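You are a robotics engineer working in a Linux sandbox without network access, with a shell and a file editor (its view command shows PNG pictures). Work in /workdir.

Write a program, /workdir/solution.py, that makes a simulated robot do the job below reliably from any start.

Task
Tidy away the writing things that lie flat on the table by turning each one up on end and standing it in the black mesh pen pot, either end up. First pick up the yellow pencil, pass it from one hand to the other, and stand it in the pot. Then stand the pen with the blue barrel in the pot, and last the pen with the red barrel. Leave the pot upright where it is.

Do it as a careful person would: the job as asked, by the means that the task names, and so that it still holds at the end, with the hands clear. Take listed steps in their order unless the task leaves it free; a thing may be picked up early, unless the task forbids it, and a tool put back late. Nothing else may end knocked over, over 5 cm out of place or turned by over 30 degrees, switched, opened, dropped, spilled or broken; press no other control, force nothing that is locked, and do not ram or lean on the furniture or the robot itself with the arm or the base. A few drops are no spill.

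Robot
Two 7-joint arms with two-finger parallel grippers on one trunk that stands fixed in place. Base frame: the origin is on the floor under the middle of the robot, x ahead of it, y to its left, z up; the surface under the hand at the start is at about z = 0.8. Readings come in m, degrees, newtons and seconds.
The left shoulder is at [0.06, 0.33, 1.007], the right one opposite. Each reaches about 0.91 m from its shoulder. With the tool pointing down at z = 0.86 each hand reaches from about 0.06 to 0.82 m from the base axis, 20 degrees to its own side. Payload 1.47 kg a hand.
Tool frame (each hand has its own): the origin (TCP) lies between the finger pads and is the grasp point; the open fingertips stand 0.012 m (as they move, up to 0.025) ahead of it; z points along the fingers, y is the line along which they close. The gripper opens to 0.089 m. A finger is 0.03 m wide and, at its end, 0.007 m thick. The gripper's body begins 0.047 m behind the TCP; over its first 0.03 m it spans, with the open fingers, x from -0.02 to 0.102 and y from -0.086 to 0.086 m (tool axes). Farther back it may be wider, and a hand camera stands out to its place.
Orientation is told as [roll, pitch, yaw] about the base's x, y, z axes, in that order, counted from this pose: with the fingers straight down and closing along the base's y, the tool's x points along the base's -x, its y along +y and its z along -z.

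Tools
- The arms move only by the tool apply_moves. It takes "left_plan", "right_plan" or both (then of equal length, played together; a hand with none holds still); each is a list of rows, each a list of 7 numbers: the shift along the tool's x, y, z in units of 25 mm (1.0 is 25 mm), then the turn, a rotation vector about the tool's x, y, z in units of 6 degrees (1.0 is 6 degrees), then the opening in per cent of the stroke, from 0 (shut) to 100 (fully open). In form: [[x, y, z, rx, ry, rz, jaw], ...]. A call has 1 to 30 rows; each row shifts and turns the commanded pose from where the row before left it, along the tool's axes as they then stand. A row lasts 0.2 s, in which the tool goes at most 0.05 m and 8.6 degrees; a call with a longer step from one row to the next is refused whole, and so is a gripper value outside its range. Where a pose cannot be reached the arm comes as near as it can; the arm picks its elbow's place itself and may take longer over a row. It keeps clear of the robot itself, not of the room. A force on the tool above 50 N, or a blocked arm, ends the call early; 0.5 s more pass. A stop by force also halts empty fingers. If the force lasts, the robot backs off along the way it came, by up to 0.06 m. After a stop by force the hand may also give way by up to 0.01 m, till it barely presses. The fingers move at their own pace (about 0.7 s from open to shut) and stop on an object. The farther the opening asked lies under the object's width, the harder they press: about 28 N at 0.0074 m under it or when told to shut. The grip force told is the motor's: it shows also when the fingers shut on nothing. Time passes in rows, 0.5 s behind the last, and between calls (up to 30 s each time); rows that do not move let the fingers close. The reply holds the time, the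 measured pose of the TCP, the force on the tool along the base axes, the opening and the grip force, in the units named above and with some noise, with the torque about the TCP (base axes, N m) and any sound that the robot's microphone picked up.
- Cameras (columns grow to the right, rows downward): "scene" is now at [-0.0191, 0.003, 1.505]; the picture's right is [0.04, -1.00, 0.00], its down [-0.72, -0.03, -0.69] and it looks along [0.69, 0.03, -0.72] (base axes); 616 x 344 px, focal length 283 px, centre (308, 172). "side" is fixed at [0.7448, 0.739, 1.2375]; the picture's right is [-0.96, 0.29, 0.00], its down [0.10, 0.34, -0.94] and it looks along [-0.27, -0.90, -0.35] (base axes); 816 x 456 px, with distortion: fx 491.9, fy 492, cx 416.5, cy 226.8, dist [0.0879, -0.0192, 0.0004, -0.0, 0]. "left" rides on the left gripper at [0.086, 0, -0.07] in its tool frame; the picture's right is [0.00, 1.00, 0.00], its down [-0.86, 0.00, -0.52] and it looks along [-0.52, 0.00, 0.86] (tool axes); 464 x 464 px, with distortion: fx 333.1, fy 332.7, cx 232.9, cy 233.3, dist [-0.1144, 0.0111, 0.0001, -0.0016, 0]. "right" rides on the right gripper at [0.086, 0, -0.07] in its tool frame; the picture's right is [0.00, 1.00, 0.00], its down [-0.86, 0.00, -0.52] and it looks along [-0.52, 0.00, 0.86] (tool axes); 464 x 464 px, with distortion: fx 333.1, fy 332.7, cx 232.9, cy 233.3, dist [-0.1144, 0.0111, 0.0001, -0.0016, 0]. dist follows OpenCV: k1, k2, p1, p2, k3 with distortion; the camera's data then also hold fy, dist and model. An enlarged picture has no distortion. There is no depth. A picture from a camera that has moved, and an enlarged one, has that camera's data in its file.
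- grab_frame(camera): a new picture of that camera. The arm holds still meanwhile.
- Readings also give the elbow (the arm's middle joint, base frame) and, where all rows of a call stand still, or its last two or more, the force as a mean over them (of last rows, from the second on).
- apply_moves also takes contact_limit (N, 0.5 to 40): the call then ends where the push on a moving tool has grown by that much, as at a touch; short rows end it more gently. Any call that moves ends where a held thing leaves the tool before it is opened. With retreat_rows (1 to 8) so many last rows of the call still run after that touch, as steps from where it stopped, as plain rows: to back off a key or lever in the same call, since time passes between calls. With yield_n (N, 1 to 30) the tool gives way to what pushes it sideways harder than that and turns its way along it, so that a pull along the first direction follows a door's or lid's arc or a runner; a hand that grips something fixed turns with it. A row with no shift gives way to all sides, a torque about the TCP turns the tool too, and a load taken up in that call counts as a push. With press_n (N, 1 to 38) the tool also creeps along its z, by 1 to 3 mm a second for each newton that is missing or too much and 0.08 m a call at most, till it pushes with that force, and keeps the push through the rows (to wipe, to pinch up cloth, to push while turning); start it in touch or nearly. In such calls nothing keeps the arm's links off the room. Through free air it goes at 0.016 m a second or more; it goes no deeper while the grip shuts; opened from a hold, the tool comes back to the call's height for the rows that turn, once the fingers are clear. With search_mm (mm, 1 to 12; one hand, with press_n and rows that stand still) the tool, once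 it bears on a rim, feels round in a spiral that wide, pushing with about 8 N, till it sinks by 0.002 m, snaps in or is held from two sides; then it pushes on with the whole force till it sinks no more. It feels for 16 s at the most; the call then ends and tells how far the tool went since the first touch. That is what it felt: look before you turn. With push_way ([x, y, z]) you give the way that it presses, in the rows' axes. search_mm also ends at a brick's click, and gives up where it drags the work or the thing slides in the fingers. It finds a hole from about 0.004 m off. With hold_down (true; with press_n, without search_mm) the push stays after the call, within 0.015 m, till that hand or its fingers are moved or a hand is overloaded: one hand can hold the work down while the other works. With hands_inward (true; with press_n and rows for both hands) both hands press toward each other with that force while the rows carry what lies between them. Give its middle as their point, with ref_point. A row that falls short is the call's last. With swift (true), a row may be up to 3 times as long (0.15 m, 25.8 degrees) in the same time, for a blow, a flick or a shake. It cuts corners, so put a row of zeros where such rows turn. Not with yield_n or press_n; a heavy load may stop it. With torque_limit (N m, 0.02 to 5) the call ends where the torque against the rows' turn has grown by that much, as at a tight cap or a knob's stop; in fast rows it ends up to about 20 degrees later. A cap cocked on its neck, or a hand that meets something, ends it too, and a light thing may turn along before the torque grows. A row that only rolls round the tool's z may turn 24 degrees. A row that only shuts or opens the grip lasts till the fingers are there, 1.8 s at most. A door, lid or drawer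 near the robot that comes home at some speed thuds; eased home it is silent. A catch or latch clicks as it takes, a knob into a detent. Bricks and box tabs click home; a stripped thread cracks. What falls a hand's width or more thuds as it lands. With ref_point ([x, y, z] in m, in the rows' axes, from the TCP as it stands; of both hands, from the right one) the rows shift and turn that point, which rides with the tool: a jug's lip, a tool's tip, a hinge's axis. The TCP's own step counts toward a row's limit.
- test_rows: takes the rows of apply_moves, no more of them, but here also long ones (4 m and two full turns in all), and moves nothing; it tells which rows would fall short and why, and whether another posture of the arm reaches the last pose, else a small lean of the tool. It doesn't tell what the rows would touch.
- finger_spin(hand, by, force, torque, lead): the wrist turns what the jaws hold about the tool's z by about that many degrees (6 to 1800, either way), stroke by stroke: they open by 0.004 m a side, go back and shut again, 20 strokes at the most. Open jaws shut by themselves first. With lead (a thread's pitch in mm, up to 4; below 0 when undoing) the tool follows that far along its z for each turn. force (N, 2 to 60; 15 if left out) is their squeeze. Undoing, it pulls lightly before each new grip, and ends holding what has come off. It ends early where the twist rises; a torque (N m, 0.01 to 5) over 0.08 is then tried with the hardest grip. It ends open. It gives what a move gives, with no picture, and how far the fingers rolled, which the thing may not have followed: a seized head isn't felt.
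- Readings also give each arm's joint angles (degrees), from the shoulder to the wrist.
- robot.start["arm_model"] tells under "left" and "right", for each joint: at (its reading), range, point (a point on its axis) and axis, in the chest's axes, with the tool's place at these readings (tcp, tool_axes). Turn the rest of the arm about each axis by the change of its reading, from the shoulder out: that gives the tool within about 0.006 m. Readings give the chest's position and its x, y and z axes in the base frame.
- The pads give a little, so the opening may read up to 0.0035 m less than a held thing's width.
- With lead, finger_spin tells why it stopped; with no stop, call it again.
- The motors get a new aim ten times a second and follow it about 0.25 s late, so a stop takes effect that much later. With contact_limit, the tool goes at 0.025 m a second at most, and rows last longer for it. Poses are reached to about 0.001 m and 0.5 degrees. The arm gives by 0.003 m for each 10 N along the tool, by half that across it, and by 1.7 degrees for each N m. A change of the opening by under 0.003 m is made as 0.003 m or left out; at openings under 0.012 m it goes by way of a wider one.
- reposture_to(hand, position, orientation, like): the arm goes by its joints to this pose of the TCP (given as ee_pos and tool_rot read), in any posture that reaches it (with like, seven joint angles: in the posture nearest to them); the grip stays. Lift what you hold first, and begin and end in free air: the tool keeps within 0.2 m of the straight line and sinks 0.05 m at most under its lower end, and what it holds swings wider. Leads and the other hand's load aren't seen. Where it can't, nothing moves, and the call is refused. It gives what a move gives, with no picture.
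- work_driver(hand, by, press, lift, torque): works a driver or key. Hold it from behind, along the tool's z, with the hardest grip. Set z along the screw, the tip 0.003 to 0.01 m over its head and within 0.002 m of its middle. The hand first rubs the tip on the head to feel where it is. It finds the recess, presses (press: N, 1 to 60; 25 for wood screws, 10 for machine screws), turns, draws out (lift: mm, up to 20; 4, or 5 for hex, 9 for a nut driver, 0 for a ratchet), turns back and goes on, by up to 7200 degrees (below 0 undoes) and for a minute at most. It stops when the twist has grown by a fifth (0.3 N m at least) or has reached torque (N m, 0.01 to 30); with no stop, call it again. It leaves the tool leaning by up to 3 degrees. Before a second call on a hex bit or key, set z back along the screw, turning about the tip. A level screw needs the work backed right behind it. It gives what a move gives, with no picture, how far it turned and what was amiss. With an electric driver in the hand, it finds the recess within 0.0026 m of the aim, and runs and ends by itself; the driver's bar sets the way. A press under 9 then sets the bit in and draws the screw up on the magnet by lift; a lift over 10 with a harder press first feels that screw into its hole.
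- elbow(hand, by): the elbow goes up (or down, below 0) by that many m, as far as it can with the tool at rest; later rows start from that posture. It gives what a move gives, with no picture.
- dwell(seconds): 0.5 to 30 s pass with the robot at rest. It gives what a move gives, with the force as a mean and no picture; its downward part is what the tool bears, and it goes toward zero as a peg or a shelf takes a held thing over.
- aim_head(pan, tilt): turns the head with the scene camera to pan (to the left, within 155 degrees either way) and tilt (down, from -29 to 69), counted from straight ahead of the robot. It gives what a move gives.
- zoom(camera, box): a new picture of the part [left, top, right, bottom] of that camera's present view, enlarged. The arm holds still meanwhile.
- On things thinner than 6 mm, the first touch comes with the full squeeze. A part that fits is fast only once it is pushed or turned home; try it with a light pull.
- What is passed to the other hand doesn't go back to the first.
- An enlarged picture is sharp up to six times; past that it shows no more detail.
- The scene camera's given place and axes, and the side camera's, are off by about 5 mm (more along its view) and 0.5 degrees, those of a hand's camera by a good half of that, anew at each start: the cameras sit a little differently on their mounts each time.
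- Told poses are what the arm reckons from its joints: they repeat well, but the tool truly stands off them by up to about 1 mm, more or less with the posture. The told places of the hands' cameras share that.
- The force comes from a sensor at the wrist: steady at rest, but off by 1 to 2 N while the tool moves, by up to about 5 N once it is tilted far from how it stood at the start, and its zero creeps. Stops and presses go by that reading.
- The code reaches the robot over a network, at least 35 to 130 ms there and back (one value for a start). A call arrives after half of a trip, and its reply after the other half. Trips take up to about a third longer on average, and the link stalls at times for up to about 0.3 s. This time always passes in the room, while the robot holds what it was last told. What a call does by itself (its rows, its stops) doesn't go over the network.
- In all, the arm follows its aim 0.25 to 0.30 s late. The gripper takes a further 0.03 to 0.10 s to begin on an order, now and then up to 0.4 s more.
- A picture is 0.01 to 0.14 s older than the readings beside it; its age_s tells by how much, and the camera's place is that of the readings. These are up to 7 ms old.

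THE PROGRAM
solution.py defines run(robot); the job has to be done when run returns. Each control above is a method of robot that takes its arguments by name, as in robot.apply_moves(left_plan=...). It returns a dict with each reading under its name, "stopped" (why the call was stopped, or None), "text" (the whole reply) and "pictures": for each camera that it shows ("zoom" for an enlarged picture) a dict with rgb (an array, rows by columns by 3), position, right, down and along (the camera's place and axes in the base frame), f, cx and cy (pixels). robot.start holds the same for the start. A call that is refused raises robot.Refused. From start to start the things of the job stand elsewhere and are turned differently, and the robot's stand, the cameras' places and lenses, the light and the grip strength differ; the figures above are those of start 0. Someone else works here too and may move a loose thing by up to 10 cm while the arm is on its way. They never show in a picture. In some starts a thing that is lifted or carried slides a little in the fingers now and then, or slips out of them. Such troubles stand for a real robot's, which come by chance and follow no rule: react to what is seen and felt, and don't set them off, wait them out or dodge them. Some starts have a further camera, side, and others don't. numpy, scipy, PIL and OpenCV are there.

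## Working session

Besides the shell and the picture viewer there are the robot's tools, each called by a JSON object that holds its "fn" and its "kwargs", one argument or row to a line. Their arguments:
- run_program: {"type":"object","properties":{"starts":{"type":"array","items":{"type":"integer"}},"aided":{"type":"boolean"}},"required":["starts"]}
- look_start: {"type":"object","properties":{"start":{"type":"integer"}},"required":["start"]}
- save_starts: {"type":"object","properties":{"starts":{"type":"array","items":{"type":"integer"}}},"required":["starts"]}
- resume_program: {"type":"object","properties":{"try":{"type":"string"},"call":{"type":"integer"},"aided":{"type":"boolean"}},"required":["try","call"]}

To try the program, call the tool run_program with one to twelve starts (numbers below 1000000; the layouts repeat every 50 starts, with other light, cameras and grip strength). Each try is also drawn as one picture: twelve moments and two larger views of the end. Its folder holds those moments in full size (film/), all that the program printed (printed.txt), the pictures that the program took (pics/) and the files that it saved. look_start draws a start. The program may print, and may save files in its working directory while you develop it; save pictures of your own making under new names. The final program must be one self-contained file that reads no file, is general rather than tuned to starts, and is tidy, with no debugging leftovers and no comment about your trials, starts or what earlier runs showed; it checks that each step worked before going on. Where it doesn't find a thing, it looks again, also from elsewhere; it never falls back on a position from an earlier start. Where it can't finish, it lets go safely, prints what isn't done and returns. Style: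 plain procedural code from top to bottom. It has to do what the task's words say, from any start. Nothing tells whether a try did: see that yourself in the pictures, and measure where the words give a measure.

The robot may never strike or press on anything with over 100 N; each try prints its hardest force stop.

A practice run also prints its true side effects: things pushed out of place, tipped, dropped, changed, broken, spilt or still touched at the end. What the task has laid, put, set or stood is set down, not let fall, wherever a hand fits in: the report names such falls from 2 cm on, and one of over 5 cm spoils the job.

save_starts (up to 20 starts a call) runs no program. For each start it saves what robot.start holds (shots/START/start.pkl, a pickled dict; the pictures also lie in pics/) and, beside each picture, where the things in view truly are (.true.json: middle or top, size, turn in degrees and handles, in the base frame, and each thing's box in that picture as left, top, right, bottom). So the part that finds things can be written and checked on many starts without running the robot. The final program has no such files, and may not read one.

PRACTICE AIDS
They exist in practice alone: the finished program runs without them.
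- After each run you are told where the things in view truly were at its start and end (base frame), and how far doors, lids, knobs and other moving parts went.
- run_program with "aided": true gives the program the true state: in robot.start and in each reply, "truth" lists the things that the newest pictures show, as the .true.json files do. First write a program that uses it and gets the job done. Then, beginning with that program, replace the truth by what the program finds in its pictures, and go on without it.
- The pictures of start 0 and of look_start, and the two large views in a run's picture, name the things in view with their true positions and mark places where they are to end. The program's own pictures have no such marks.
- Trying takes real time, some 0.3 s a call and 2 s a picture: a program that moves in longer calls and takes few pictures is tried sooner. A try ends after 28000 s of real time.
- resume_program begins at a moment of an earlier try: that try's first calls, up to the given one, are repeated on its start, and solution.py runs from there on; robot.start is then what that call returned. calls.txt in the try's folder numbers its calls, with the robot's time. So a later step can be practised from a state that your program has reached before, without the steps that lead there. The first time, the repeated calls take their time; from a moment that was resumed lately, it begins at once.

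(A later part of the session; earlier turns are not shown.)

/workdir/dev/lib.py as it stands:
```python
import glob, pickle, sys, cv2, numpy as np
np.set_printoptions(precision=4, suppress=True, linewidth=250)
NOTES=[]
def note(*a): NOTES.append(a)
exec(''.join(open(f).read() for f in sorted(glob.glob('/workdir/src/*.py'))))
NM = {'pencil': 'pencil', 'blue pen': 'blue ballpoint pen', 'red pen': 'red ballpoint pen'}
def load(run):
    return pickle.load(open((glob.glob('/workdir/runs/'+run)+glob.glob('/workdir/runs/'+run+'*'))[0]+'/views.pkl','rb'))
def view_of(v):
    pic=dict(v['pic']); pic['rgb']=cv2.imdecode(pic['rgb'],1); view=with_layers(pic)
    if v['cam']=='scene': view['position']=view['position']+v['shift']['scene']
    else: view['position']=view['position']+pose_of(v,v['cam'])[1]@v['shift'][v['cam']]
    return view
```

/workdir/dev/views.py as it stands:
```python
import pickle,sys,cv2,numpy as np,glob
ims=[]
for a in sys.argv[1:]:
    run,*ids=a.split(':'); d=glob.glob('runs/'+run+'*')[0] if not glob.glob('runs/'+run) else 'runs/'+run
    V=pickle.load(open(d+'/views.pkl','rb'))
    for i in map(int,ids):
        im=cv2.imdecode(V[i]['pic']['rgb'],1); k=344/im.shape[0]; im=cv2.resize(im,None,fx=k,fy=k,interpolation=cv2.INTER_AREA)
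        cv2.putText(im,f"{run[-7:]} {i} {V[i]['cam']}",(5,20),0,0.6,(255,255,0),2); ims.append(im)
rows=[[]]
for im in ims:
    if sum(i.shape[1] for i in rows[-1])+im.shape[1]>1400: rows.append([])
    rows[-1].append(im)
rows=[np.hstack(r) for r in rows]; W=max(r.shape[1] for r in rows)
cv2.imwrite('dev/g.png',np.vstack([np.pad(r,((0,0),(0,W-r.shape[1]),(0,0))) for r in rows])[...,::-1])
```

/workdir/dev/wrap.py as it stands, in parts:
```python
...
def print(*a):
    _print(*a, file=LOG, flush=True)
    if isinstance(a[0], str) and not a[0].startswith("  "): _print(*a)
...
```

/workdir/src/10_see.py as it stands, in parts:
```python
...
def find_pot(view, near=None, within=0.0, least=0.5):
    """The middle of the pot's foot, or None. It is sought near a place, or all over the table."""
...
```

{"fn": "run_program", "kwargs": {
  "starts": [130,129,131,132,133,134,135,136,137,138,139,180],
  "aided": true
}}

```text
start 130: the program ran to its end; ended at 348 s after 177 calls; force stops 0; side effects: none; picture: runs/022_start130/film.png
truly, at the start (base frame, m): pencil middle [0.641, 0.327, 0.804], turned -92.0 degrees; pen pot middle [0.632, -0.065, 0.849], turned 99.0 degrees; blue ballpoint pen middle [0.74, -0.079, 0.805], turned 48.0 degrees; red ballpoint pen middle [0.525, -0.157, 0.805], turned -112.0 degrees
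truly, at the end (base frame, m): pencil middle [0.661, -0.059, 0.887], turned 17.0 degrees; pen pot middle [0.632, -0.065, 0.849], turned 99.0 degrees; blue ballpoint pen middle [0.631, -0.095, 0.869], turned 81.0 degrees; red ballpoint pen middle [0.652, -0.074, 0.875], turned -19.0 degrees; visit form middle [0.495, -0.492, 0.8], its own corners [[0.359, -0.379, 0.8], [0.352, -0.595, 0.801], [0.631, -0.605, 0.8], [0.638, -0.389, 0.8]], 100% lying open; lab request pad middle [0.561, 0.565, 0.805], turned -84.0 degrees; blue pen button middle [0.632, -0.098, 0.938], slid to -0.0 (shut 0.0, open 0.005); teal clipboard latch middle [0.826, -0.098, 1.063], turned to -0.0 degrees (shut 0.0, open 30.0); rubber stamp middle [0.766, 0.635, 0.839], turned -82.0 degrees
truly, parts that move: teal clipboard latch turns from 0 (shut) to 30 (open) degrees: -0 at the start, -0 to -0 on the way, -0 at the end; teal clipboard lid turns from 0 (shut) to 110 (open) degrees: 91.1 at the start, 91.1 to 91.1 on the way, 91.1 at the end; teal clipboard clip turns from 0 (shut) to 50 (open) degrees: -0 at the start, -0 to -0 on the way, -0 at the end; red pen button slides from 0 (shut) to 5 (open) mm: -0 at the start, -0 to -0 on the way, -0 at the end; blue pen button slides from 0 (shut) to 5 (open) mm: -0 at the start, -0 to -0 on the way, -0 at the end; left top drawer slides from 0 (shut) to 420 (open) mm: 0 at the start, 0 to 0 on the way, 0 at the end; ink pad lid turns from 0 (shut) to 115 (open) degrees: -0 at the start, -0 to -0 on the way, -0 at the end; left middle drawer slides from 0 (shut) to 420 (open) mm: 0 at the start, 0 to 0 on the way, 0 at the end
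The pencil slipped out of the left hand.
The pencil slipped out of the left hand.
All three stand in the pot.

start 129: the program ran to its end; ended at 509 s after 249 calls; force stops 0; side effects: none; picture: runs/022_start129/film.png
truly, at the start (base frame, m): pencil middle [0.521, 0.292, 0.804], turned -17.0 degrees; pen pot middle [0.666, 0.103, 0.849], turned 85.0 degrees; blue ballpoint pen middle [0.699, -0.068, 0.805], turned -61.0 degrees; red ballpoint pen middle [0.518, -0.11, 0.805], turned 175.0 degrees; red pen button middle [0.588, -0.114, 0.805], slid to -0.0 (shut 0.0, open 0.005); teal clipboard latch middle [0.776, -0.048, 1.063], turned to -0.0 degrees (shut 0.0, open 30.0)
truly, at the end (base frame, m): pencil middle [0.683, 0.099, 0.876], turned 1.0 degrees; pen pot middle [0.666, 0.103, 0.849], turned 85.0 degrees; blue ballpoint pen middle [0.67, 0.13, 0.868], turned -90.0 degrees; red ballpoint pen middle [0.663, 0.074, 0.878], turned -103.0 degrees; blue pen button middle [0.669, 0.14, 0.937], slid to -0.0 (shut 0.0, open 0.005); visit form middle [0.445, -0.442, 0.8], its own corners [[0.309, -0.329, 0.8], [0.302, -0.545, 0.801], [0.581, -0.555, 0.8], [0.588, -0.339, 0.8]], 100% lying open; lab request pad middle [0.547, 0.615, 0.805], turned -84.0 degrees; charging dock middle [0.695, -0.65, 0.823], turned -90.0 degrees; rubber stamp middle [0.752, 0.685, 0.839], turned -82.0 degrees; teal clipboard clip middle [0.76, 0.097, 0.941], turned to -0.0 degrees (shut 0.0, open 50.0)
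truly, parts that move: red pen button slides from 0 (shut) to 5 (open) mm: -0 at the start, -0 to -0 on the way, -0 at the end; teal clipboard latch turns from 0 (shut) to 30 (open) degrees: -0 at the start, -0 to -0 on the way, -0 at the end; teal clipboard clip turns from 0 (shut) to 50 (open) degrees: -0 at the start, -0 to -0 on the way, -0 at the end; teal clipboard lid turns from 0 (shut) to 110 (open) degrees: 91.1 at the start, 91.1 to 91.1 on the way, 91.1 at the end; blue pen button slides from 0 (shut) to 5 (open) mm: -0 at the start, -0 to -0 on the way, -0 at the end; black pen button slides from 0 (shut) to 5 (open) mm: -0 at the start, -0 to -0 on the way, -0 at the end; left top drawer slides from 0 (shut) to 420 (open) mm: 0 at the start, 0 to 0 on the way, 0 at the end; teal clipboard pen flap turns from 0 (shut) to 91 (open) degrees: -0 at the start, -0 to -0 on the way, -0 at the end
The pencil slipped out of the left hand.
The pencil slipped out of the left hand.
The pencil slipped out of the left hand.
The pencil slipped out of the left hand.
All three stand in the pot.

start 131: the program ran to its end; ended at 315 s after 150 calls; force stops 0; side effects: none; picture: runs/022_start131/film.png
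truly, at the start (base frame, m): pencil middle [0.766, 0.247, 0.804], turned -26.0 degrees; pen pot middle [0.727, 0.104, 0.849], turned -49.0 degrees; blue ballpoint pen middle [0.734, -0.045, 0.805], turned 164.0 degrees; red ballpoint pen middle [0.588, 0.031, 0.805], turned 154.0 degrees
truly, at the end (base frame, m): pencil middle [0.743, 0.108, 0.876], turned 8.0 degrees; pen pot middle [0.727, 0.104, 0.849], turned -49.0 degrees; blue ballpoint pen middle [0.753, 0.091, 0.878], turned -25.0 degrees; red ballpoint pen middle [0.712, 0.08, 0.878], turned -128.0 degrees; visit form middle [0.495, -0.392, 0.8], its own corners [[0.359, -0.279, 0.8], [0.352, -0.495, 0.801], [0.631, -0.505, 0.8], [0.638, -0.289, 0.8]], 100% lying open; lab request pad middle [0.597, 0.665, 0.805], turned -84.0 degrees; charging dock middle [0.745, -0.6, 0.823], turned -90.0 degrees; teal clipboard clip middle [0.81, 0.147, 0.941], turned to -0.0 degrees (shut 0.0, open 50.0); lined note sheet middle [0.49, -0.652, 0.8], its own corners [[0.345, -0.552, 0.801], [0.356, -0.767, 0.8], [0.635, -0.753, 0.8], [0.624, -0.537, 0.8]], 100% lying open
truly, parts that move: teal clipboard clip turns from 0 (shut) to 50 (open) degrees: -0 at the start, -0 to -0 on the way, -0 at the end; teal clipboard latch turns from 0 (shut) to 30 (open) degrees: -0 at the start, -0 to -0 on the way, -0 at the end; teal clipboard lid turns from 0 (shut) to 110 (open) degrees: 91.1 at the start, 91.1 to 91.1 on the way, 91.1 at the end; red pen button slides from 0 (shut) to 5 (open) mm: -0 at the start, -0 to -0 on the way, -0 at the end; blue pen button slides from 0 (shut) to 5 (open) mm: -0 at the start, -0 to -0 on the way, -0 at the end; teal clipboard pen flap turns from 0 (shut) to 91 (open) degrees: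 -0 at the start, -0 to -0 on the way, -0 at the end; black pen button slides from 0 (shut) to 5 (open) mm: -0 at the start, -0 to -0 on the way, -0 at the end
The pencil slipped out of the right hand.
All three stand in the pot.

start 132: the program ran to its end; ended at 343 s after 172 calls; force stops 0; side effects: none; picture: runs/022_start132/film.png
truly, at the start (base frame, m): pencil middle [0.539, 0.403, 0.804], turned 139.0 degrees; pen pot middle [0.713, 0.197, 0.849], turned 56.0 degrees; blue ballpoint pen middle [0.708, -0.085, 0.805], turned -140.0 degrees; red ballpoint pen middle [0.561, -0.069, 0.805], turned -33.0 degrees; red pen button middle [0.502, -0.032, 0.805], slid to -0.0 (shut 0.0, open 0.005)
truly, at the end (base frame, m): pencil middle [0.739, 0.183, 0.888], turned -29.0 degrees; pen pot middle [0.713, 0.197, 0.849], turned 56.0 degrees; blue ballpoint pen middle [0.736, 0.196, 0.875], turned -11.0 degrees; red ballpoint pen middle [0.695, 0.174, 0.869], turned 37.0 degrees; red pen button middle [0.691, 0.172, 0.938], slid to -0.0 (shut 0.0, open 0.005); visit form middle [0.495, -0.392, 0.8], its own corners [[0.359, -0.279, 0.8], [0.352, -0.495, 0.801], [0.631, -0.505, 0.8], [0.638, -0.289, 0.8]], 100% lying open; lab request pad middle [0.597, 0.665, 0.805], turned -84.0 degrees; teal clipboard clip middle [0.81, 0.147, 0.941], turned to -0.0 degrees (shut 0.0, open 50.0); charging dock middle [0.745, -0.6, 0.823], turned -90.0 degrees; blue pen button middle [0.714, 0.199, 0.809], slid to -0.0 (shut 0.0, open 0.005); lined note sheet middle [0.49, -0.652, 0.8], its own corners [[0.345, -0.552, 0.801], [0.356, -0.767, 0.8], [0.635, -0.753, 0.8], [0.624, -0.537, 0.8]], 100% lying open
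truly, parts that move: red pen button slides from 0 (shut) to 5 (open) mm: -0 at the start, -0 to -0 on the way, -0 at the end; teal clipboard clip turns from 0 (shut) to 50 (open) degrees: -0 at the start, -0 to -0 on the way, -0 at the end; teal clipboard lid turns from 0 (shut) to 110 (open) degrees: 91.1 at the start, 91.1 to 91.1 on the way, 91.1 at the end; teal clipboard latch turns from 0 (shut) to 30 (open) degrees: -0 at the start, -0 to -0 on the way, -0 at the end; black pen button slides from 0 (shut) to 5 (open) mm: -0 at the start, -0 to -0 on the way, -0 at the end; blue pen button slides from 0 (shut) to 5 (open) mm: -0 at the start, -0 to -0 on the way, -0 at the end; left top drawer slides from 0 (shut) to 420 (open) mm: 0 at the start, 0 to 0 on the way, 0 at the end; teal clipboard pen flap turns from 0 (shut) to 91 (open) degrees: -0 at the start, -0 to -0 on the way, -0 at the end
The pencil slipped out of the left hand.
The pencil slipped out of the right hand.
All three stand in the pot.

start 133: the program ran to its end; ended at 294 s after 139 calls; force stops 0; side effects: none; picture: runs/022_start133/film.png
truly, at the start (base frame, m): pencil middle [0.78, 0.178, 0.804], turned 74.0 degrees; pen pot middle [0.713, 0.009, 0.849], turned -46.0 degrees; blue ballpoint pen middle [0.625, -0.179, 0.805], turned 92.0 degrees; red ballpoint pen middle [0.512, -0.146, 0.805], turned -72.0 degrees; red pen button middle [0.49, -0.081, 0.805], slid to -0.0 (shut 0.0, open 0.005)
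truly, at the end (base frame, m): pencil middle [0.736, -0.006, 0.887], turned -25.0 degrees; pen pot middle [0.711, 0.008, 0.849], turned -47.0 degrees; blue ballpoint pen middle [0.725, 0.028, 0.868], turned -120.0 degrees; red ballpoint pen middle [0.684, -0.008, 0.875], turned -73.0 degrees; visit form middle [0.495, -0.492, 0.8], its own corners [[0.359, -0.379, 0.8], [0.352, -0.595, 0.801], [0.631, -0.605, 0.8], [0.638, -0.389, 0.8]], 100% lying open; lab request pad middle [0.523, 0.565, 0.805], turned -84.0 degrees; rubber stamp middle [0.728, 0.635, 0.839], turned -82.0 degrees; teal clipboard latch middle [0.826, -0.098, 1.063], turned to -0.0 degrees (shut 0.0, open 30.0)
truly, parts that move: red pen button slides from 0 (shut) to 5 (open) mm: -0 at the start, -0 to -0 on the way, -0 at the end; surface cleaner bottle trigger turns from 0 (shut) to 20 (open) degrees: -0 at the start, -0 to -0 on the way, -0 at the end; teal clipboard latch turns from 0 (shut) to 30 (open) degrees: -0 at the start, -0 to -0 on the way, -0 at the end; teal clipboard lid turns from 0 (shut) to 110 (open) degrees: 91.1 at the start, 91.1 to 91.1 on the way, 91.1 at the end; blue pen button slides from 0 (shut) to 5 (open) mm: -0 at the start, -0 to -0 on the way, -0 at the end; teal clipboard clip turns from 0 (shut) to 50 (open) degrees: -0 at the start, -0 to -0 on the way, -0 at the end; teal clipboard pen flap turns from 0 (shut) to 91 (open) degrees: -0 at the start, -0 to -0 on the way, -0 at the end
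All three stand in the pot.

start 134: the program ran to its end; ended at 260 s after 126 calls; force stops 0; side effects: none; picture: runs/022_start134/film.png
truly, at the start (base frame, m): pencil middle [0.468, 0.27, 0.804], turned 168.0 degrees; pen pot middle [0.599, -0.002, 0.849], turned 148.0 degrees; blue ballpoint pen middle [0.543, -0.207, 0.805], turned -30.0 degrees; red ballpoint pen middle [0.418, -0.088, 0.805], turned -115.0 degrees; blue pen button middle [0.482, -0.173, 0.805], slid to -0.0 (shut 0.0, open 0.005); red pen button middle [0.446, -0.025, 0.805], slid to -0.0 (shut 0.0, open 0.005); teal clipboard latch middle [0.776, -0.098, 1.063], turned to -0.0 degrees (shut 0.0, open 30.0); teal clipboard lid middle [0.765, -0.075, 0.941], turned to 91.1 degrees (shut 0.0, open 110.0)
truly, at the end (base frame, m): pencil middle [0.614, -0.003, 0.874], turned 178.0 degrees; pen pot middle [0.599, -0.002, 0.849], turned 148.0 degrees; blue ballpoint pen middle [0.612, -0.028, 0.868], turned 123.0 degrees; red ballpoint pen middle [0.617, 0.018, 0.868], turned -132.0 degrees; visit form middle [0.445, -0.492, 0.8], its own corners [[0.309, -0.379, 0.8], [0.302, -0.595, 0.801], [0.581, -0.605, 0.8], [0.588, -0.389, 0.8]], 100% lying open; lab request pad middle [0.457, 0.565, 0.805], turned -84.0 degrees; rubber stamp middle [0.662, 0.635, 0.839], turned -82.0 degrees; teal clipboard latch middle [0.776, -0.098, 1.063], turned to -0.0 degrees (shut 0.0, open 30.0); surface cleaner bottle trigger middle [0.753, 0.796, 0.98], turned to -0.0 degrees (shut 0.0, open 20.0)
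truly, parts that move: blue pen button slides from 0 (shut) to 5 (open) mm: -0 at the start, -0 to -0 on the way, -0 at the end; red pen button slides from 0 (shut) to 5 (open) mm: -0 at the start, -0 to -0 on the way, -0 at the end; teal clipboard latch turns from 0 (shut) to 30 (open) degrees: -0 at the start, -0 to -0 on the way, -0 at the end; teal clipboard lid turns from 0 (shut) to 110 (open) degrees: 91.1 at the start, 91.1 to 91.1 on the way, 91.1 at the end; teal clipboard clip turns from 0 (shut) to 50 (open) degrees: -0 at the start, -0 to -0 on the way, -0 at the end; surface cleaner bottle trigger turns from 0 (shut) to 20 (open) degrees: -0 at the start, -0 to -0 on the way, -0 at the end; left top drawer slides from 0 (shut) to 420 (open) mm: 0 at the start, 0 to 0 on the way, 0 at the end; teal clipboard pen flap turns from 0 (shut) to 91 (open) degrees: -0 at the start, -0 to -0 on the way, -0 at the end
All three stand in the pot.

start 135: the program ran to its end; ended at 264 s after 131 calls; force stops 0; side effects: none; picture: runs/022_start135/film.png
truly, at the start (base frame, m): pencil middle [0.515, 0.195, 0.804], turned 112.0 degrees; pen pot middle [0.672, 0.051, 0.849], turned -152.0 degrees; blue ballpoint pen middle [0.525, -0.041, 0.805], turned 96.0 degrees; red ballpoint pen middle [0.446, -0.004, 0.805], turned -108.0 degrees; red pen button middle [0.466, 0.062, 0.805], slid to -0.0 (shut 0.0, open 0.005)
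truly, at the end (base frame, m): pencil middle [0.688, 0.05, 0.875], turned 173.0 degrees; pen pot middle [0.672, 0.051, 0.849], turned -152.0 degrees; blue ballpoint pen middle [0.684, 0.078, 0.878], turned 73.0 degrees; red ballpoint pen middle [0.671, 0.022, 0.869], turned 65.0 degrees; visit form middle [0.495, -0.442, 0.8], its own corners [[0.359, -0.329, 0.8], [0.352, -0.545, 0.801], [0.631, -0.555, 0.8], [0.638, -0.339, 0.8]], 100% lying open; lab request pad middle [0.475, 0.586, 0.805], turned -84.0 degrees; rubber stamp middle [0.68, 0.656, 0.839], turned -82.0 degrees; charging dock middle [0.745, -0.65, 0.823], turned -90.0 degrees
truly, parts that move: red pen button slides from 0 (shut) to 5 (open) mm: -0 at the start, -0 to -0 on the way, -0 at the end; surface cleaner bottle trigger turns from 0 (shut) to 20 (open) degrees: -0 at the start, -0 to -0 on the way, -0 at the end; teal clipboard latch turns from 0 (shut) to 30 (open) degrees: -0 at the start, -0 to -0 on the way, -0 at the end; teal clipboard lid turns from 0 (shut) to 110 (open) degrees: 91.1 at the start, 91.1 to 91.1 on the way, 91.1 at the end; teal clipboard clip turns from 0 (shut) to 50 (open) degrees: -0 at the start, -0 to -0 on the way, -0 at the end; blue pen button slides from 0 (shut) to 5 (open) mm: -0 at the start, -0 to -0 on the way, -0 at the end; teal clipboard pen flap turns from 0 (shut) to 91 (open) degrees: -0 at the start, -0 to -0 on the way, -0 at the end; black pen button slides from 0 (shut) to 5 (open) mm: -0 at the start, -0 to -0 on the way, -0 at the end
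All three stand in the pot.

start 136: the program ran to its end; ended at 334 s after 153 calls; force stops 0; side effects: none; picture: runs/022_start136/film.png
truly, at the start (base frame, m): pencil middle [0.735, 0.214, 0.804], turned 47.0 degrees; pen pot middle [0.728, -0.018, 0.849], turned -71.0 degrees; blue ballpoint pen middle [0.748, -0.127, 0.805], turned -6.0 degrees; red ballpoint pen middle [0.585, -0.052, 0.805], turned 118.0 degrees; red pen button middle [0.619, -0.113, 0.805], slid to -0.0 (shut 0.0, open 0.005); visit form middle [0.495, -0.442, 0.8], its own corners [[0.359, -0.329, 0.8], [0.352, -0.545, 0.801], [0.631, -0.555, 0.8], [0.638, -0.339, 0.8]], 100% lying open; blue pen button middle [0.679, -0.12, 0.805], slid to -0.0 (shut 0.0, open 0.005)
truly, at the end (base frame, m): pencil middle [0.742, 0.002, 0.883], turned 58.0 degrees; pen pot middle [0.729, -0.018, 0.849], turned -69.0 degrees; blue ballpoint pen middle [0.731, -0.017, 0.858], turned -152.0 degrees; red ballpoint pen middle [0.778, -0.015, 0.863], turned -47.0 degrees; visit form middle [0.495, -0.442, 0.8], its own corners [[0.359, -0.329, 0.8], [0.352, -0.545, 0.801], [0.631, -0.555, 0.8], [0.638, -0.339, 0.8]], 100% lying open; lab request pad middle [0.587, 0.615, 0.805], turned -84.0 degrees; charging dock middle [0.745, -0.65, 0.823], turned -90.0 degrees
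truly, parts that move: red pen button slides from 0 (shut) to 5 (open) mm: -0 at the start, -0 to -0 on the way, -0 at the end; blue pen button slides from 0 (shut) to 5 (open) mm: -0 at the start, -0 to 0.7 on the way, -0 at the end; teal clipboard clip turns from 0 (shut) to 50 (open) degrees: -0 at the start, -0 to -0 on the way, -0 at the end; teal clipboard latch turns from 0 (shut) to 30 (open) degrees: -0 at the start, -0 to -0 on the way, -0 at the end; teal clipboard lid turns from 0 (shut) to 110 (open) degrees: 91.1 at the start, 91.1 to 91.1 on the way, 91.1 at the end; black pen button slides from 0 (shut) to 5 (open) mm: -0 at the start, -0 to -0 on the way, -0 at the end; teal clipboard pen flap turns from 0 (shut) to 91 (open) degrees: -0 at the start, -0 to -0 on the way, -0 at the end
The pencil slipped out of the left hand.
Cannot go on: the red pen lies where no hand can get at it.
Not in the pot: red pen

start 137: the program ran to its end; ended at 306 s after 136 calls; force stops 0; side effects: none; picture: runs/022_start137/film.png
truly, at the start (base frame, m): pencil middle [0.508, 0.004, 0.804], turned -76.0 degrees; pen pot middle [0.66, 0.046, 0.849], turned 157.0 degrees; blue ballpoint pen middle [0.763, -0.085, 0.805], turned -57.0 degrees; red ballpoint pen middle [0.608, -0.167, 0.805], turned 97.0 degrees
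truly, at the end (base frame, m): pencil middle [0.69, 0.047, 0.888], turned 2.0 degrees; pen pot middle [0.66, 0.046, 0.849], turned 157.0 degrees; blue ballpoint pen middle [0.679, 0.023, 0.878], turned -46.0 degrees; red ballpoint pen middle [0.635, 0.031, 0.869], turned 31.0 degrees; visit form middle [0.495, -0.492, 0.8], its own corners [[0.359, -0.379, 0.8], [0.352, -0.595, 0.801], [0.631, -0.605, 0.8], [0.638, -0.389, 0.8]], 100% lying open; lab request pad middle [0.535, 0.565, 0.805], turned -84.0 degrees; rubber stamp middle [0.74, 0.635, 0.839], turned -82.0 degrees; teal clipboard latch middle [0.826, -0.098, 1.063], turned to -0.0 degrees (shut 0.0, open 30.0)
truly, parts that move: surface cleaner bottle trigger turns from 0 (shut) to 20 (open) degrees: -0 at the start, -0 to -0 on the way, -0 at the end; red pen button slides from 0 (shut) to 5 (open) mm: -0 at the start, -0 to -0 on the way, -0 at the end; teal clipboard latch turns from 0 (shut) to 30 (open) degrees: -0 at the start, -0 to -0 on the way, -0 at the end; teal clipboard clip turns from 0 (shut) to 50 (open) degrees: -0 at the start, -0 to -0 on the way, -0 at the end; teal clipboard lid turns from 0 (shut) to 110 (open) degrees: 91.1 at the start, 91.1 to 91.1 on the way, 91.1 at the end; blue pen button slides from 0 (shut) to 5 (open) mm: -0 at the start, -0 to -0 on the way, -0 at the end; black pen button slides from 0 (shut) to 5 (open) mm: -0 at the start, -0 to -0 on the way, -0 at the end; teal clipboard pen flap turns from 0 (shut) to 91 (open) degrees: -0 at the start, -0 to -0 on the way, -0 at the end
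All three stand in the pot.

start 138: the program ran to its end; ended at 284 s after 139 calls; force stops 0; side effects: none; picture: runs/022_start138/film.png
truly, at the start (base frame, m): pencil middle [0.55, 0.364, 0.804], turned -127.0 degrees; pen pot middle [0.669, 0.043, 0.849], turned 147.0 degrees; blue ballpoint pen middle [0.501, -0.169, 0.805], turned -31.0 degrees; red ballpoint pen middle [0.453, -0.102, 0.805], turned -2.0 degrees; red pen button middle [0.383, -0.101, 0.805], slid to -0.0 (shut 0.0, open 0.005); blue pen button middle [0.441, -0.134, 0.805], slid to -0.0 (shut 0.0, open 0.005); teal clipboard latch middle [0.776, -0.048, 1.063], turned to -0.0 degrees (shut 0.0, open 30.0)
truly, at the end (base frame, m): pencil middle [0.684, 0.041, 0.875], turned 179.0 degrees; pen pot middle [0.669, 0.043, 0.849], turned 147.0 degrees; blue ballpoint pen middle [0.682, 0.017, 0.869], turned 120.0 degrees; red ballpoint pen middle [0.685, 0.066, 0.869], turned -145.0 degrees; visit form middle [0.445, -0.442, 0.8], its own corners [[0.309, -0.329, 0.8], [0.302, -0.545, 0.801], [0.581, -0.555, 0.8], [0.588, -0.339, 0.8]], 100% lying open; rubber stamp middle [0.63, 0.65, 0.839], turned -82.0 degrees; lab request pad middle [0.425, 0.58, 0.805], turned -84.0 degrees; charging dock middle [0.695, -0.65, 0.823], turned -90.0 degrees; surface cleaner bottle trigger middle [0.721, 0.81, 0.98], turned to -0.0 degrees (shut 0.0, open 20.0); red pen button middle [0.69, 0.071, 0.938], slid to -0.0 (shut 0.0, open 0.005); teal clipboard clip middle [0.76, 0.097, 0.941], turned to -0.0 degrees (shut 0.0, open 50.0)
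truly, parts that move: red pen button slides from 0 (shut) to 5 (open) mm: -0 at the start, -0 to -0 on the way, -0 at the end; blue pen button slides from 0 (shut) to 5 (open) mm: -0 at the start, -0 to -0 on the way, -0 at the end; teal clipboard latch turns from 0 (shut) to 30 (open) degrees: -0 at the start, -0 to -0 on the way, -0 at the end; teal clipboard clip turns from 0 (shut) to 50 (open) degrees: -0 at the start, -0 to -0 on the way, -0 at the end; surface cleaner bottle trigger turns from 0 (shut) to 20 (open) degrees: -0 at the start, -0 to -0 on the way, -0 at the end; teal clipboard lid turns from 0 (shut) to 110 (open) degrees: 91.1 at the start, 91.1 to 91.1 on the way, 91.1 at the end; teal clipboard pen flap turns from 0 (shut) to 91 (open) degrees: -0 at the start, -0 to -0 on the way, -0 at the end; black pen button slides from 0 (shut) to 5 (open) mm: -0 at the start, -0 to -0 on the way, -0 at the end
The left arm keeps its posture: it found no way there; nothing moved
All three stand in the pot.

start 139: the program ran to its end; ended at 274 s after 126 calls; force stops 0; side effects: none; picture: runs/022_start139/film.png
truly, at the start (base frame, m): pencil middle [0.608, 0.131, 0.804], turned -106.0 degrees; pen pot middle [0.763, -0.056, 0.849], turned 90.0 degrees; blue ballpoint pen middle [0.661, -0.155, 0.805], turned -47.0 degrees; red ballpoint pen middle [0.538, -0.121, 0.805], turned 31.0 degrees; red pen button middle [0.479, -0.157, 0.805], slid to -0.0 (shut 0.0, open 0.005)
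truly, at the end (base frame, m): pencil middle [0.778, -0.063, 0.876], turned -35.0 degrees; pen pot middle [0.763, -0.056, 0.849], turned 90.0 degrees; blue ballpoint pen middle [0.759, -0.064, 0.858], turned 140.0 degrees; red ballpoint pen middle [0.788, -0.044, 0.869], turned -175.0 degrees; visit form middle [0.545, -0.442, 0.8], its own corners [[0.409, -0.329, 0.8], [0.402, -0.545, 0.801], [0.681, -0.555, 0.8], [0.688, -0.339, 0.8]], 100% lying open; lab request pad middle [0.582, 0.615, 0.805], turned -84.0 degrees; charging dock middle [0.795, -0.65, 0.823], turned -90.0 degrees; lined note sheet middle [0.54, -0.702, 0.8], its own corners [[0.395, -0.602, 0.801], [0.406, -0.817, 0.8], [0.685, -0.803, 0.8], [0.674, -0.587, 0.8]], 100% lying open
truly, parts that move: red pen button slides from 0 (shut) to 5 (open) mm: -0 at the start, -0 to -0 on the way, -0 at the end; teal clipboard latch turns from 0 (shut) to 30 (open) degrees: -0 at the start, -0 to -0 on the way, -0 at the end; teal clipboard lid turns from 0 (shut) to 110 (open) degrees: 91.1 at the start, 91.1 to 91.1 on the way, 91.1 at the end; teal clipboard clip turns from 0 (shut) to 50 (open) degrees: -0 at the start, -0 to -0 on the way, -0 at the end; black pen button slides from 0 (shut) to 5 (open) mm: -0 at the start, -0 to -0 on the way, -0 at the end; teal clipboard pen flap turns from 0 (shut) to 91 (open) degrees: -0 at the start, -0 to -0 on the way, -0 at the end; blue pen button slides from 0 (shut) to 5 (open) mm: -0 at the start, -0 to -0 on the way, -0 at the end
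All three stand in the pot.

start 180: the program ran to its end; ended at 298 s after 143 calls; force stops 0; side effects: none; picture: runs/022_start180/film.png
truly, at the start (base frame, m): pencil middle [0.641, 0.327, 0.804], turned -92.0 degrees; pen pot middle [0.632, -0.065, 0.849], turned 99.0 degrees; blue ballpoint pen middle [0.74, -0.079, 0.805], turned 48.0 degrees; red ballpoint pen middle [0.525, -0.157, 0.805], turned -112.0 degrees; red pen button middle [0.55, -0.092, 0.805], slid to -0.0 (shut 0.0, open 0.005)
truly, at the end (base frame, m): pencil middle [0.661, -0.067, 0.887], turned 178.0 degrees; pen pot middle [0.632, -0.065, 0.849], turned 99.0 degrees; blue ballpoint pen middle [0.637, -0.093, 0.868], turned 108.0 degrees; red ballpoint pen middle [0.654, -0.057, 0.875], turned 14.0 degrees; visit form middle [0.495, -0.492, 0.8], its own corners [[0.359, -0.379, 0.8], [0.352, -0.595, 0.801], [0.631, -0.605, 0.8], [0.638, -0.389, 0.8]], 100% lying open; lab request pad middle [0.561, 0.565, 0.805], turned -84.0 degrees; blue pen button middle [0.64, -0.1, 0.938], slid to -0.0 (shut 0.0, open 0.005); teal clipboard latch middle [0.826, -0.098, 1.063], turned to -0.0 degrees (shut 0.0, open 30.0); rubber stamp middle [0.766, 0.635, 0.839], turned -82.0 degrees
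truly, parts that move: red pen button slides from 0 (shut) to 5 (open) mm: -0 at the start, -0 to -0 on the way, -0 at the end; teal clipboard latch turns from 0 (shut) to 30 (open) degrees: -0 at the start, -0 to -0 on the way, -0 at the end; blue pen button slides from 0 (shut) to 5 (open) mm: -0 at the start, -0 to -0 on the way, -0 at the end; teal clipboard lid turns from 0 (shut) to 110 (open) degrees: 91.1 at the start, 91.1 to 91.1 on the way, 91.1 at the end; teal clipboard clip turns from 0 (shut) to 50 (open) degrees: -0 at the start, -0 to -0 on the way, -0 at the end; teal clipboard pen flap turns from 0 (shut) to 91 (open) degrees: -0 at the start, -0 to -0 on the way, -0 at the end; left top drawer slides from 0 (shut) to 420 (open) mm: 0 at the start, 0 to 0 on the way, 0 at the end
All three stand in the pot.
```

```bash
cd /workdir && python3 dev/brief.py 022 | grep "NOWAY\|136\|133\|TIGHT\|MISS" | cut -c1-500; n=$(grep -n "pick red" runs/022_start136/log.txt | head -1 | cut -d: -f1); sed -n "$((n+16)),\$p" runs/022_start136/log.txt | cut -c1-210 | head -56
```

```text
022_start130 P:gripL1 P:gripL0 P:gripL0 pass1 STOP34:pass_over:the held thing |slipP left hand. P:gripL0 P:gripL0 P:gripL0 pass1 STOP50:pass_over:the held thing |slipP left hand. P:gripL0 P:gripL0 P:gripL0 pass1 st1 st0 rel8 B:shiftR14 B:shiftR14 TIGHT(0.0015,inf) MISS(0.2985,50,0) B:shiftR14 B:shiftR15 LAY B:gripR0 B:gripR0 st5 st4 rel6 R:gripR1 R:gripR1 st6 st5 rel17 |OK
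022_start133 P:rakeL6 P:rakeL6 MOVED:pencil[0. P:gripL2 P:gripL1 pass1 st2 st1 rel10 B:gripR1 B:gripR1 st5 st4 rel7 R:gripR1 R:gripR0 st5 st4 rel13 |OK
022_start136 P:gripL1 P:gripL0 pass1 STOP31:pass_over:the held thing |slipP left hand. P:gripR2 P:gripR1 pass2 SLID(-11.75,12) HOLDERR15 st3 st1 st1 rel9 B:gripL3 B:gripL2 st6 st5 rel7 R:gripR1 R:gripR0 st6 st8 st6 STOP138:stand_in_pot:TOUCH rel13 R:gripLinf |Cannot go on: the red pen lies where no hand can get at it. |Not in the pot: red pen
022_start180 P:gripL1 P:gripL0 P:gripL0 pass1 st1 st0 rel8 B:shiftR12 MISS(0.154,165,0) B:shiftR13 B:shiftR13 LAY B:gripR0 B:gripR0 st5 st4 rel9 R:gripR1 R:gripR1 st6 st5 rel17 |OK
121 267.8 r 10 pick_up>feel_down [0.6106, -0.0997, 0.8287] w 0.0295 F [-0.8, 0.2, 0.9] q [10, 41, 1, 86, 35, 69, -123]  stopped in row 7 (right hand): TOUCH 
  # touch [0.0003 -0 -0.0004] 
122 268.9 r 2 pick_up>shift [0.6106, -0.0997, 0.8288] w 0.0295 F [-0.5, 0.3, 0.4] q [10, 40, 1, 86, 35, 68, -123]   
123 270.5 r 3 pick_up>set_fingers [0.6106, -0.1, 0.8298] w 0.0124 F [-0.2, 0.3, 0.3] q [10, 40, 1, 86, 35, 69, -123]   
124 zoom right view 40 put_away>pick_up
  # held red pen full 1 ends [0.002 0] swing 0 slide 0 skew -0.005 misfit 0.0008 cost 0.0008 
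125 272.2 r 5 pick_up>shift [0.6095, -0.0995, 0.8896] w 0.0124 F [-0.2, 0.1, 0.1] q [10, 36, 1, 84, 34, 74, -119] inhand [30 -1 51]  
126 zoom right view 41 stand_in_pot>bring_over_pot
  # held red pen full 1 ends [0.0015 -0.0005] swing 0 slide -0.0005 skew -0.01 misfit 0.0008 cost 0.0009 
  # hold right tilt 35.0 mid [28.4 -0.5 49.3] elev -0.2 TRUE mid [30.2 -1.3 51] tilt 0 z [0.86, 0.87]
  # stand 5.642 (-45 300 2 5 0.011) 
  # travel right [0.7268 -0.0255 1.04] [51.69 54.78 -32.93 44.44 -24.63 74.7 -96.12] (3.339 (0.95 0.52 0.0199 0.1376)) 
127 279.8 r 30 bring_over_pot>travel>route [0.6673, -0.0255, 1.0396] w 0.0124 F [-1.0, 0.4, 0.4] q [42, 36, 0, 68, -53, 78, -80] inhand [30 -2 51]  
128 281.0 r 3 bring_over_pot>travel>route [0.7268, -0.0253, 1.0394] w 0.0124 F [-0.7, -0.1, -0.2] q [39, 52, -1, 43, -51, 81, -89] inhand [30 -1 52]  
  # arrive 0.0005 0.2459 0 
129 zoom right view 42 stand_in_pot>bring_over_pot
130 zoom left view 43 stand_in_pot>bring_over_pot
131 zoom scene view 44 stand_in_pot>bring_over_pot
  # pot [0.7988 -0.0486] 0.546 err [70.8 -30.6]
  # held red pen full 0.7922 ends [0.0155 -0.0005] swing 0 slide -0.0005 skew 0.02 misfit 0.0016 cost -0.0038 
  # hold right tilt 35.0 mid [28.4 1 49.3] elev -85.7 TRUE mid [29.7 -1.5 51.6] tilt 86 z [0.919, 1.049]
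  # stand 7.667 (-15 120 2 10 0.0143) 
  # travel right [0.7598 -0.0182 1.042] [54.07 39.41 -33.55 76.32 -38.84 34.73 -106.1] (3.95 (0.8 0.68 0.0061 0)) 
132 285.7 r 14 bring_over_pot>travel>route [0.7595, -0.0189, 1.042] w 0.0124 F [-0.4, 0.6, 0.1] q [32, 36, 0, 74, -64, 45, -97] inhand [30 -1 52]  
  # arrive 0.0008 0.3388 0 
133 zoom right view 45 stand_in_pot>bring_over_pot
134 zoom left view 46 stand_in_pot>bring_over_pot
135 zoom scene view 47 stand_in_pot>bring_over_pot
  # pot [0.8487 -0.0127] 0.2478 err [120.7 5.3]
  # held red pen full 0.7602 ends [0.0135 -0.0005] swing -0.75 slide 0 skew 0.01 misfit 0.0019 cost -0.045 
  # hold right tilt 35.8 mid [28.5 0.5 50.1] elev -85.8 TRUE mid [29.4 -1.5 51.1] tilt 92 z [0.924, 1.055]
  # stand 6.464 (-15 120 2 10 0.0143) 
136 287.9 r 2 stand_in_pot [0.7601, -0.0169, 1.0431] w 0.0124 F [-0.8, 0.1, 0.0] q [32, 36, 1, 73, -63, 46, -98] inhand [30 -1 51]  
137 292.5 r 20 stand_in_pot [0.7605, -0.0172, 0.9502] w 0.0124 F [-0.8, 0.1, 0.0] q [33, 41, -3, 78, -70, 40, -86] inhand [30 -2 51]  
138 296.4 r 15 stand_in_pot [0.7607, -0.017, 0.9309] w 0.0124 F [-0.5, 0.0, 1.6] q [34, 43, -4, 78, -71, 39, -83] inhand [30 -1 52] stopped in row 15 (right hand): TOUCH 
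139 zoom right view 48 put_away>stand_in_pot
  # pot [0.7958 -0.0481] 0.6182 err [67.8 -30.1]
  # release right tilt 35.8 mid [28.5 0.5 50.1] elev -86.9 TRUE mid [29.6 -1 51.6] tilt 92 z [0.813, 0.943]
140 298.0 r 3 stand_in_pot>set_fingers [0.7607, -0.017, 0.9314] w 0.0201 F [-0.6, -0.3, 1.9] q [34, 43, -4, 78, -71, 39, -83]   
141 299.8 r 6 stand_in_pot>shift [0.7482, -0.0134, 0.9509] w 0.0201 F [-0.6, 0.1, 0.0] q [34, 40, -3, 80, -71, 40, -84]   
142 301.6 r 6 stand_in_pot>shift [0.7158, -0.0035, 1.0335] w 0.0201 F [-0.6, -0.1, 0.1] q [36, 30, 0, 83, -66, 46, -91]   
  # travel left [0.601 0.4473 1.169] [-25.96 16.78 -6.044 72.71 44.99 97.32 83.16] (0.0237 (0.8 1 0.1154 0)) 
143 303.6 l 6 park>travel>route [0.6006, 0.448, 1.168] w 0.0887 F [-0.2, 0.0, -0.4] q [12, 28, -65, 70, 68, 112, 75]   
  # arrive 0.001 0.3725 0 
  # travel right [0.7275 -0.0486 1.046] [38.54 31.43 -17.86 73.47 -4.228 49.02 27.42] (0.4225 (0.8 0.68 0.0458 0)) 
144 310.5 r 30 bring_camera>travel>route [0.6799, -0.0388, 1.0425] w 0.0201 F [-0.5, -0.1, 0.0] q [34, 23, -4, 85, -27, 49, 9]   
145 313.3 r 11 bring_camera>travel>route [0.7275, -0.0489, 1.0442] w 0.0201 F [-0.6, 0.2, 0.0] q [30, 30, -5, 74, -13, 50, 32]   
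  # arrive 0.0013 0.1732 0 
146 315.1 r 3 travel>route>set_fingers [0.7274, -0.0489, 1.0445] w 0.0887 F [-0.5, 0.0, 0.1] q [30, 30, -5, 74, -13, 50, 32]   
147 zoom right view 49 put_away>look_into_pot
  # pot [0.7291 -0.0191] 0.8745 err [0.1 -1.1]
148 zoom left view 50 put_away>look_into_pot
149 zoom scene view 51 put_away>look_into_pot
  # pot [0.7313 -0.0187] 1.052 err [2.3 -0.7]
  # pot [0.7281 -0.0186] 1.147 err [-0.9 -0.6]
  # standing blue pen [-0.0123 -0.001 0.0088 0.0057] 0.3534 {'centre': [0.731, -0.017, 0.858], 'yaw': -152.0, 'tilt': 56}
```

```bash
cd /workdir && python3 dev/views.py 022_start136:42:43:44:45:48:51 >/dev/null; cat runs/019*/log.txt runs/02[012]*/log.txt | grep -A1 "zoom scene.*bring_over_pot" | grep "# pot" | awk '{gsub(/[\[\]]/,""); e=sqrt($7*$7+$8*$8); printf "%.2f/%d\n",$5,e}' | sort -n | xargs | fold -w 220 | head -4; echo;  cat runs/019*/log.txt runs/02[012]*/log.txt | grep -A1 "zoom .*put_away>stand_in_pot" | grep "# pot" | awk '{gsub(/[\[\]]/,""); e=sqrt($7*$7+$8*$8); printf "%.2f/%d\n",$5,e}' | sort -n | xargs | fold -w 220 | head -2
```

```text
0.23/95 0.24/90 0.25/120 0.27/14 0.29/6 0.30/113 0.30/77 0.31/121 0.32/134 0.37/10 0.37/11 0.38/12 0.38/13 0.38/78 0.40/10 0.40/14 0.40/70 0.42/12 0.42/3 0.44/1 0.44/118 0.45/1 0.45/10 0.45/9 0.46/3 0.47/1 0.47/17 0.48/1
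 0.48/2 0.48/76 0.50/0 0.50/3 0.52/4 0.53/1 0.53/15 0.53/15 0.53/2 0.53/3 0.53/6 0.54/3 0.55/1 0.55/2 0.55/2 0.55/77 0.56/1 0.57/2 0.57/6 0.58/2 0.61/2 0.61/3 0.61/4 0.63/3 0.65/2 0.65/5 0.66/2 0.67/0 0.68/1 0.68/3 0.68/
3 0.69/2 0.70/0 0.70/1 0.70/2 0.71/1 0.72/1 0.72/2 0.72/2 0.72/2 0.72/3 0.73/1 0.73/1 0.73/2 0.73/2 0.73/2 0.74/0 0.74/1 0.74/2 0.74/2 0.74/2 0.74/2 0.74/3 0.75/1 0.75/2 0.75/2 0.75/3 0.76/1 0.76/1 0.76/2 0.76/2 0.76/2 0
.77/1 0.77/1 0.77/2 0.77/3 0.78/0 0.78/0 0.78/1 0.78/1 0.78/3 0.78/3 0.79/1 0.79/1 0.79/1 0.79/1 0.79/1 0.79/2 0.79/2 0.79/3 0.80/0 0.80/2 0.80/2 0.80/3 0.81/0 0.81/2 0.82/1 0.82/2 0.82/4 0.83/1 0.83/2 0.83/3 0.84/0 0.84

0.07/37 0.09/31 0.14/32 0.15/31 0.17/23 0.32/56 0.33/18 0.37/22 0.41/15 0.43/28 0.43/63 0.44/15 0.45/28 0.50/7 0.54/14 0.58/5 0.60/7 0.62/31 0.62/5 0.62/74 0.62/9 0.64/5 0.64/9 0.65/10 0.65/3 0.65/6 0.65/6 0.65/9 0.68/4 
0.69/4 0.69/6 0.72/6 0.75/1 0.75/4 0.76/5 0.76/7 0.77/4 0.77/5 0.78/4 0.80/4 0.80/8 0.81/5 0.84/0 0.84/1 0.85/2 0.85/3 0.86/9 0.89/2 0.89/3 0.89/7 0.91/3 0.91/4 0.91/9 0.92/0 0.92/6 0.93/12 0.95/3 0.95/4 0.96/3 0.96/3 0.
```

View /workdir/dev/g.png

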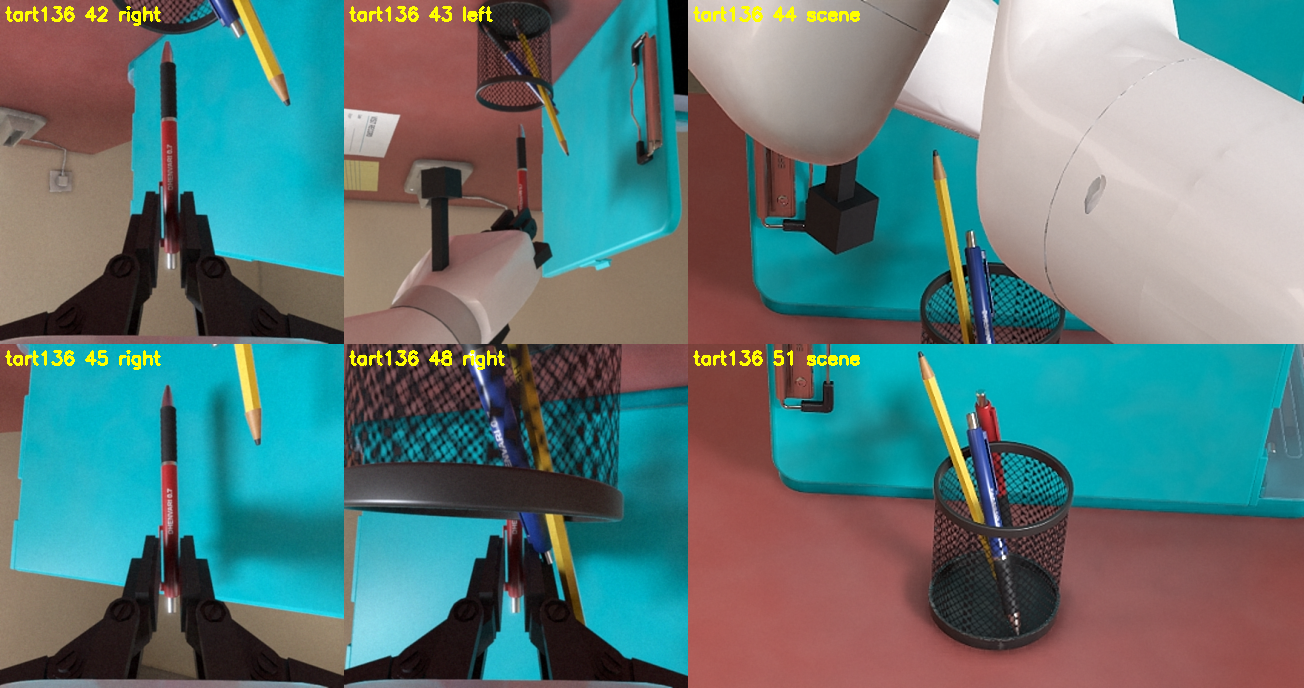

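```bash
cd /workdir && cat > /tmp/p.py <<'E'
import sys; sys.path.insert(0,'dev')
from lib import *
from multiprocessing import Pool
def one(d):
    V=load(d[5:]); out=[]
    for i,v in enumerate(V):
        if v['who'][-2]=='bring_over_pot' and v['cam']!='scene' and v['cam'] not in v['held'] and v['held']:
            pot=np.array([*v['truth']['pen pot']['centre'][:2],.8]); w=view_of(v)
            find_pot(w,pot,0.12); n=NOTES[-1]; out.append((round(float(n[2]),2),round(1000*float(np.linalg.norm(n[1]-pot[:2]))),d[5:],i))
    return out
R=sorted(sum(Pool(2).map(one,[d for p in ('019','020','021','022') for d in sorted(glob.glob('runs/'+p+'*')) if '021_start130' not in d]),[]))
print(len(R),R[:14]); print(sorted(R,key=lambda r:-r[1])[:10]); print(np.percentile([r[0] for r in R],[10,50,90]))
E
OMP_NUM_THREADS=1 python3 /tmp/p.py
```

```text
154 [(0.75, 2, '022_start139', 14), (0.8, 2, '022_start139', 25), (0.92, 9, '021_start123', 36), (0.94, 4, '022_start129', 78), (0.94, 9, '021_start127', 42), (0.94, 10, '021_start127', 45), (0.95, 11, '021_start123', 25), (0.95, 15, '019_start101', 60), (0.96, 14, '019_start101', 66), (0.97, 4, '021_start129', 58), (0.97, 15, '019_start101', 57), (0.97, 15, '019_start101', 63), (0.97, 15, '020_start101', 42), (0.98, 4, '022_start138', 21)]
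[(0.95, 15, '019_start101', 60), (0.97, 15, '019_start101', 57), (0.97, 15, '019_start101', 63), (0.97, 15, '020_start101', 42), (1.07, 15, '019_start101', 46), (0.96, 14, '019_start101', 66), (1.06, 14, '020_start101', 31), (1.09, 13, '019_start109', 42), (0.95, 11, '021_start123', 25), (1.06, 11, '021_start123', 14)]
[0.99 1.15 1.33]
```

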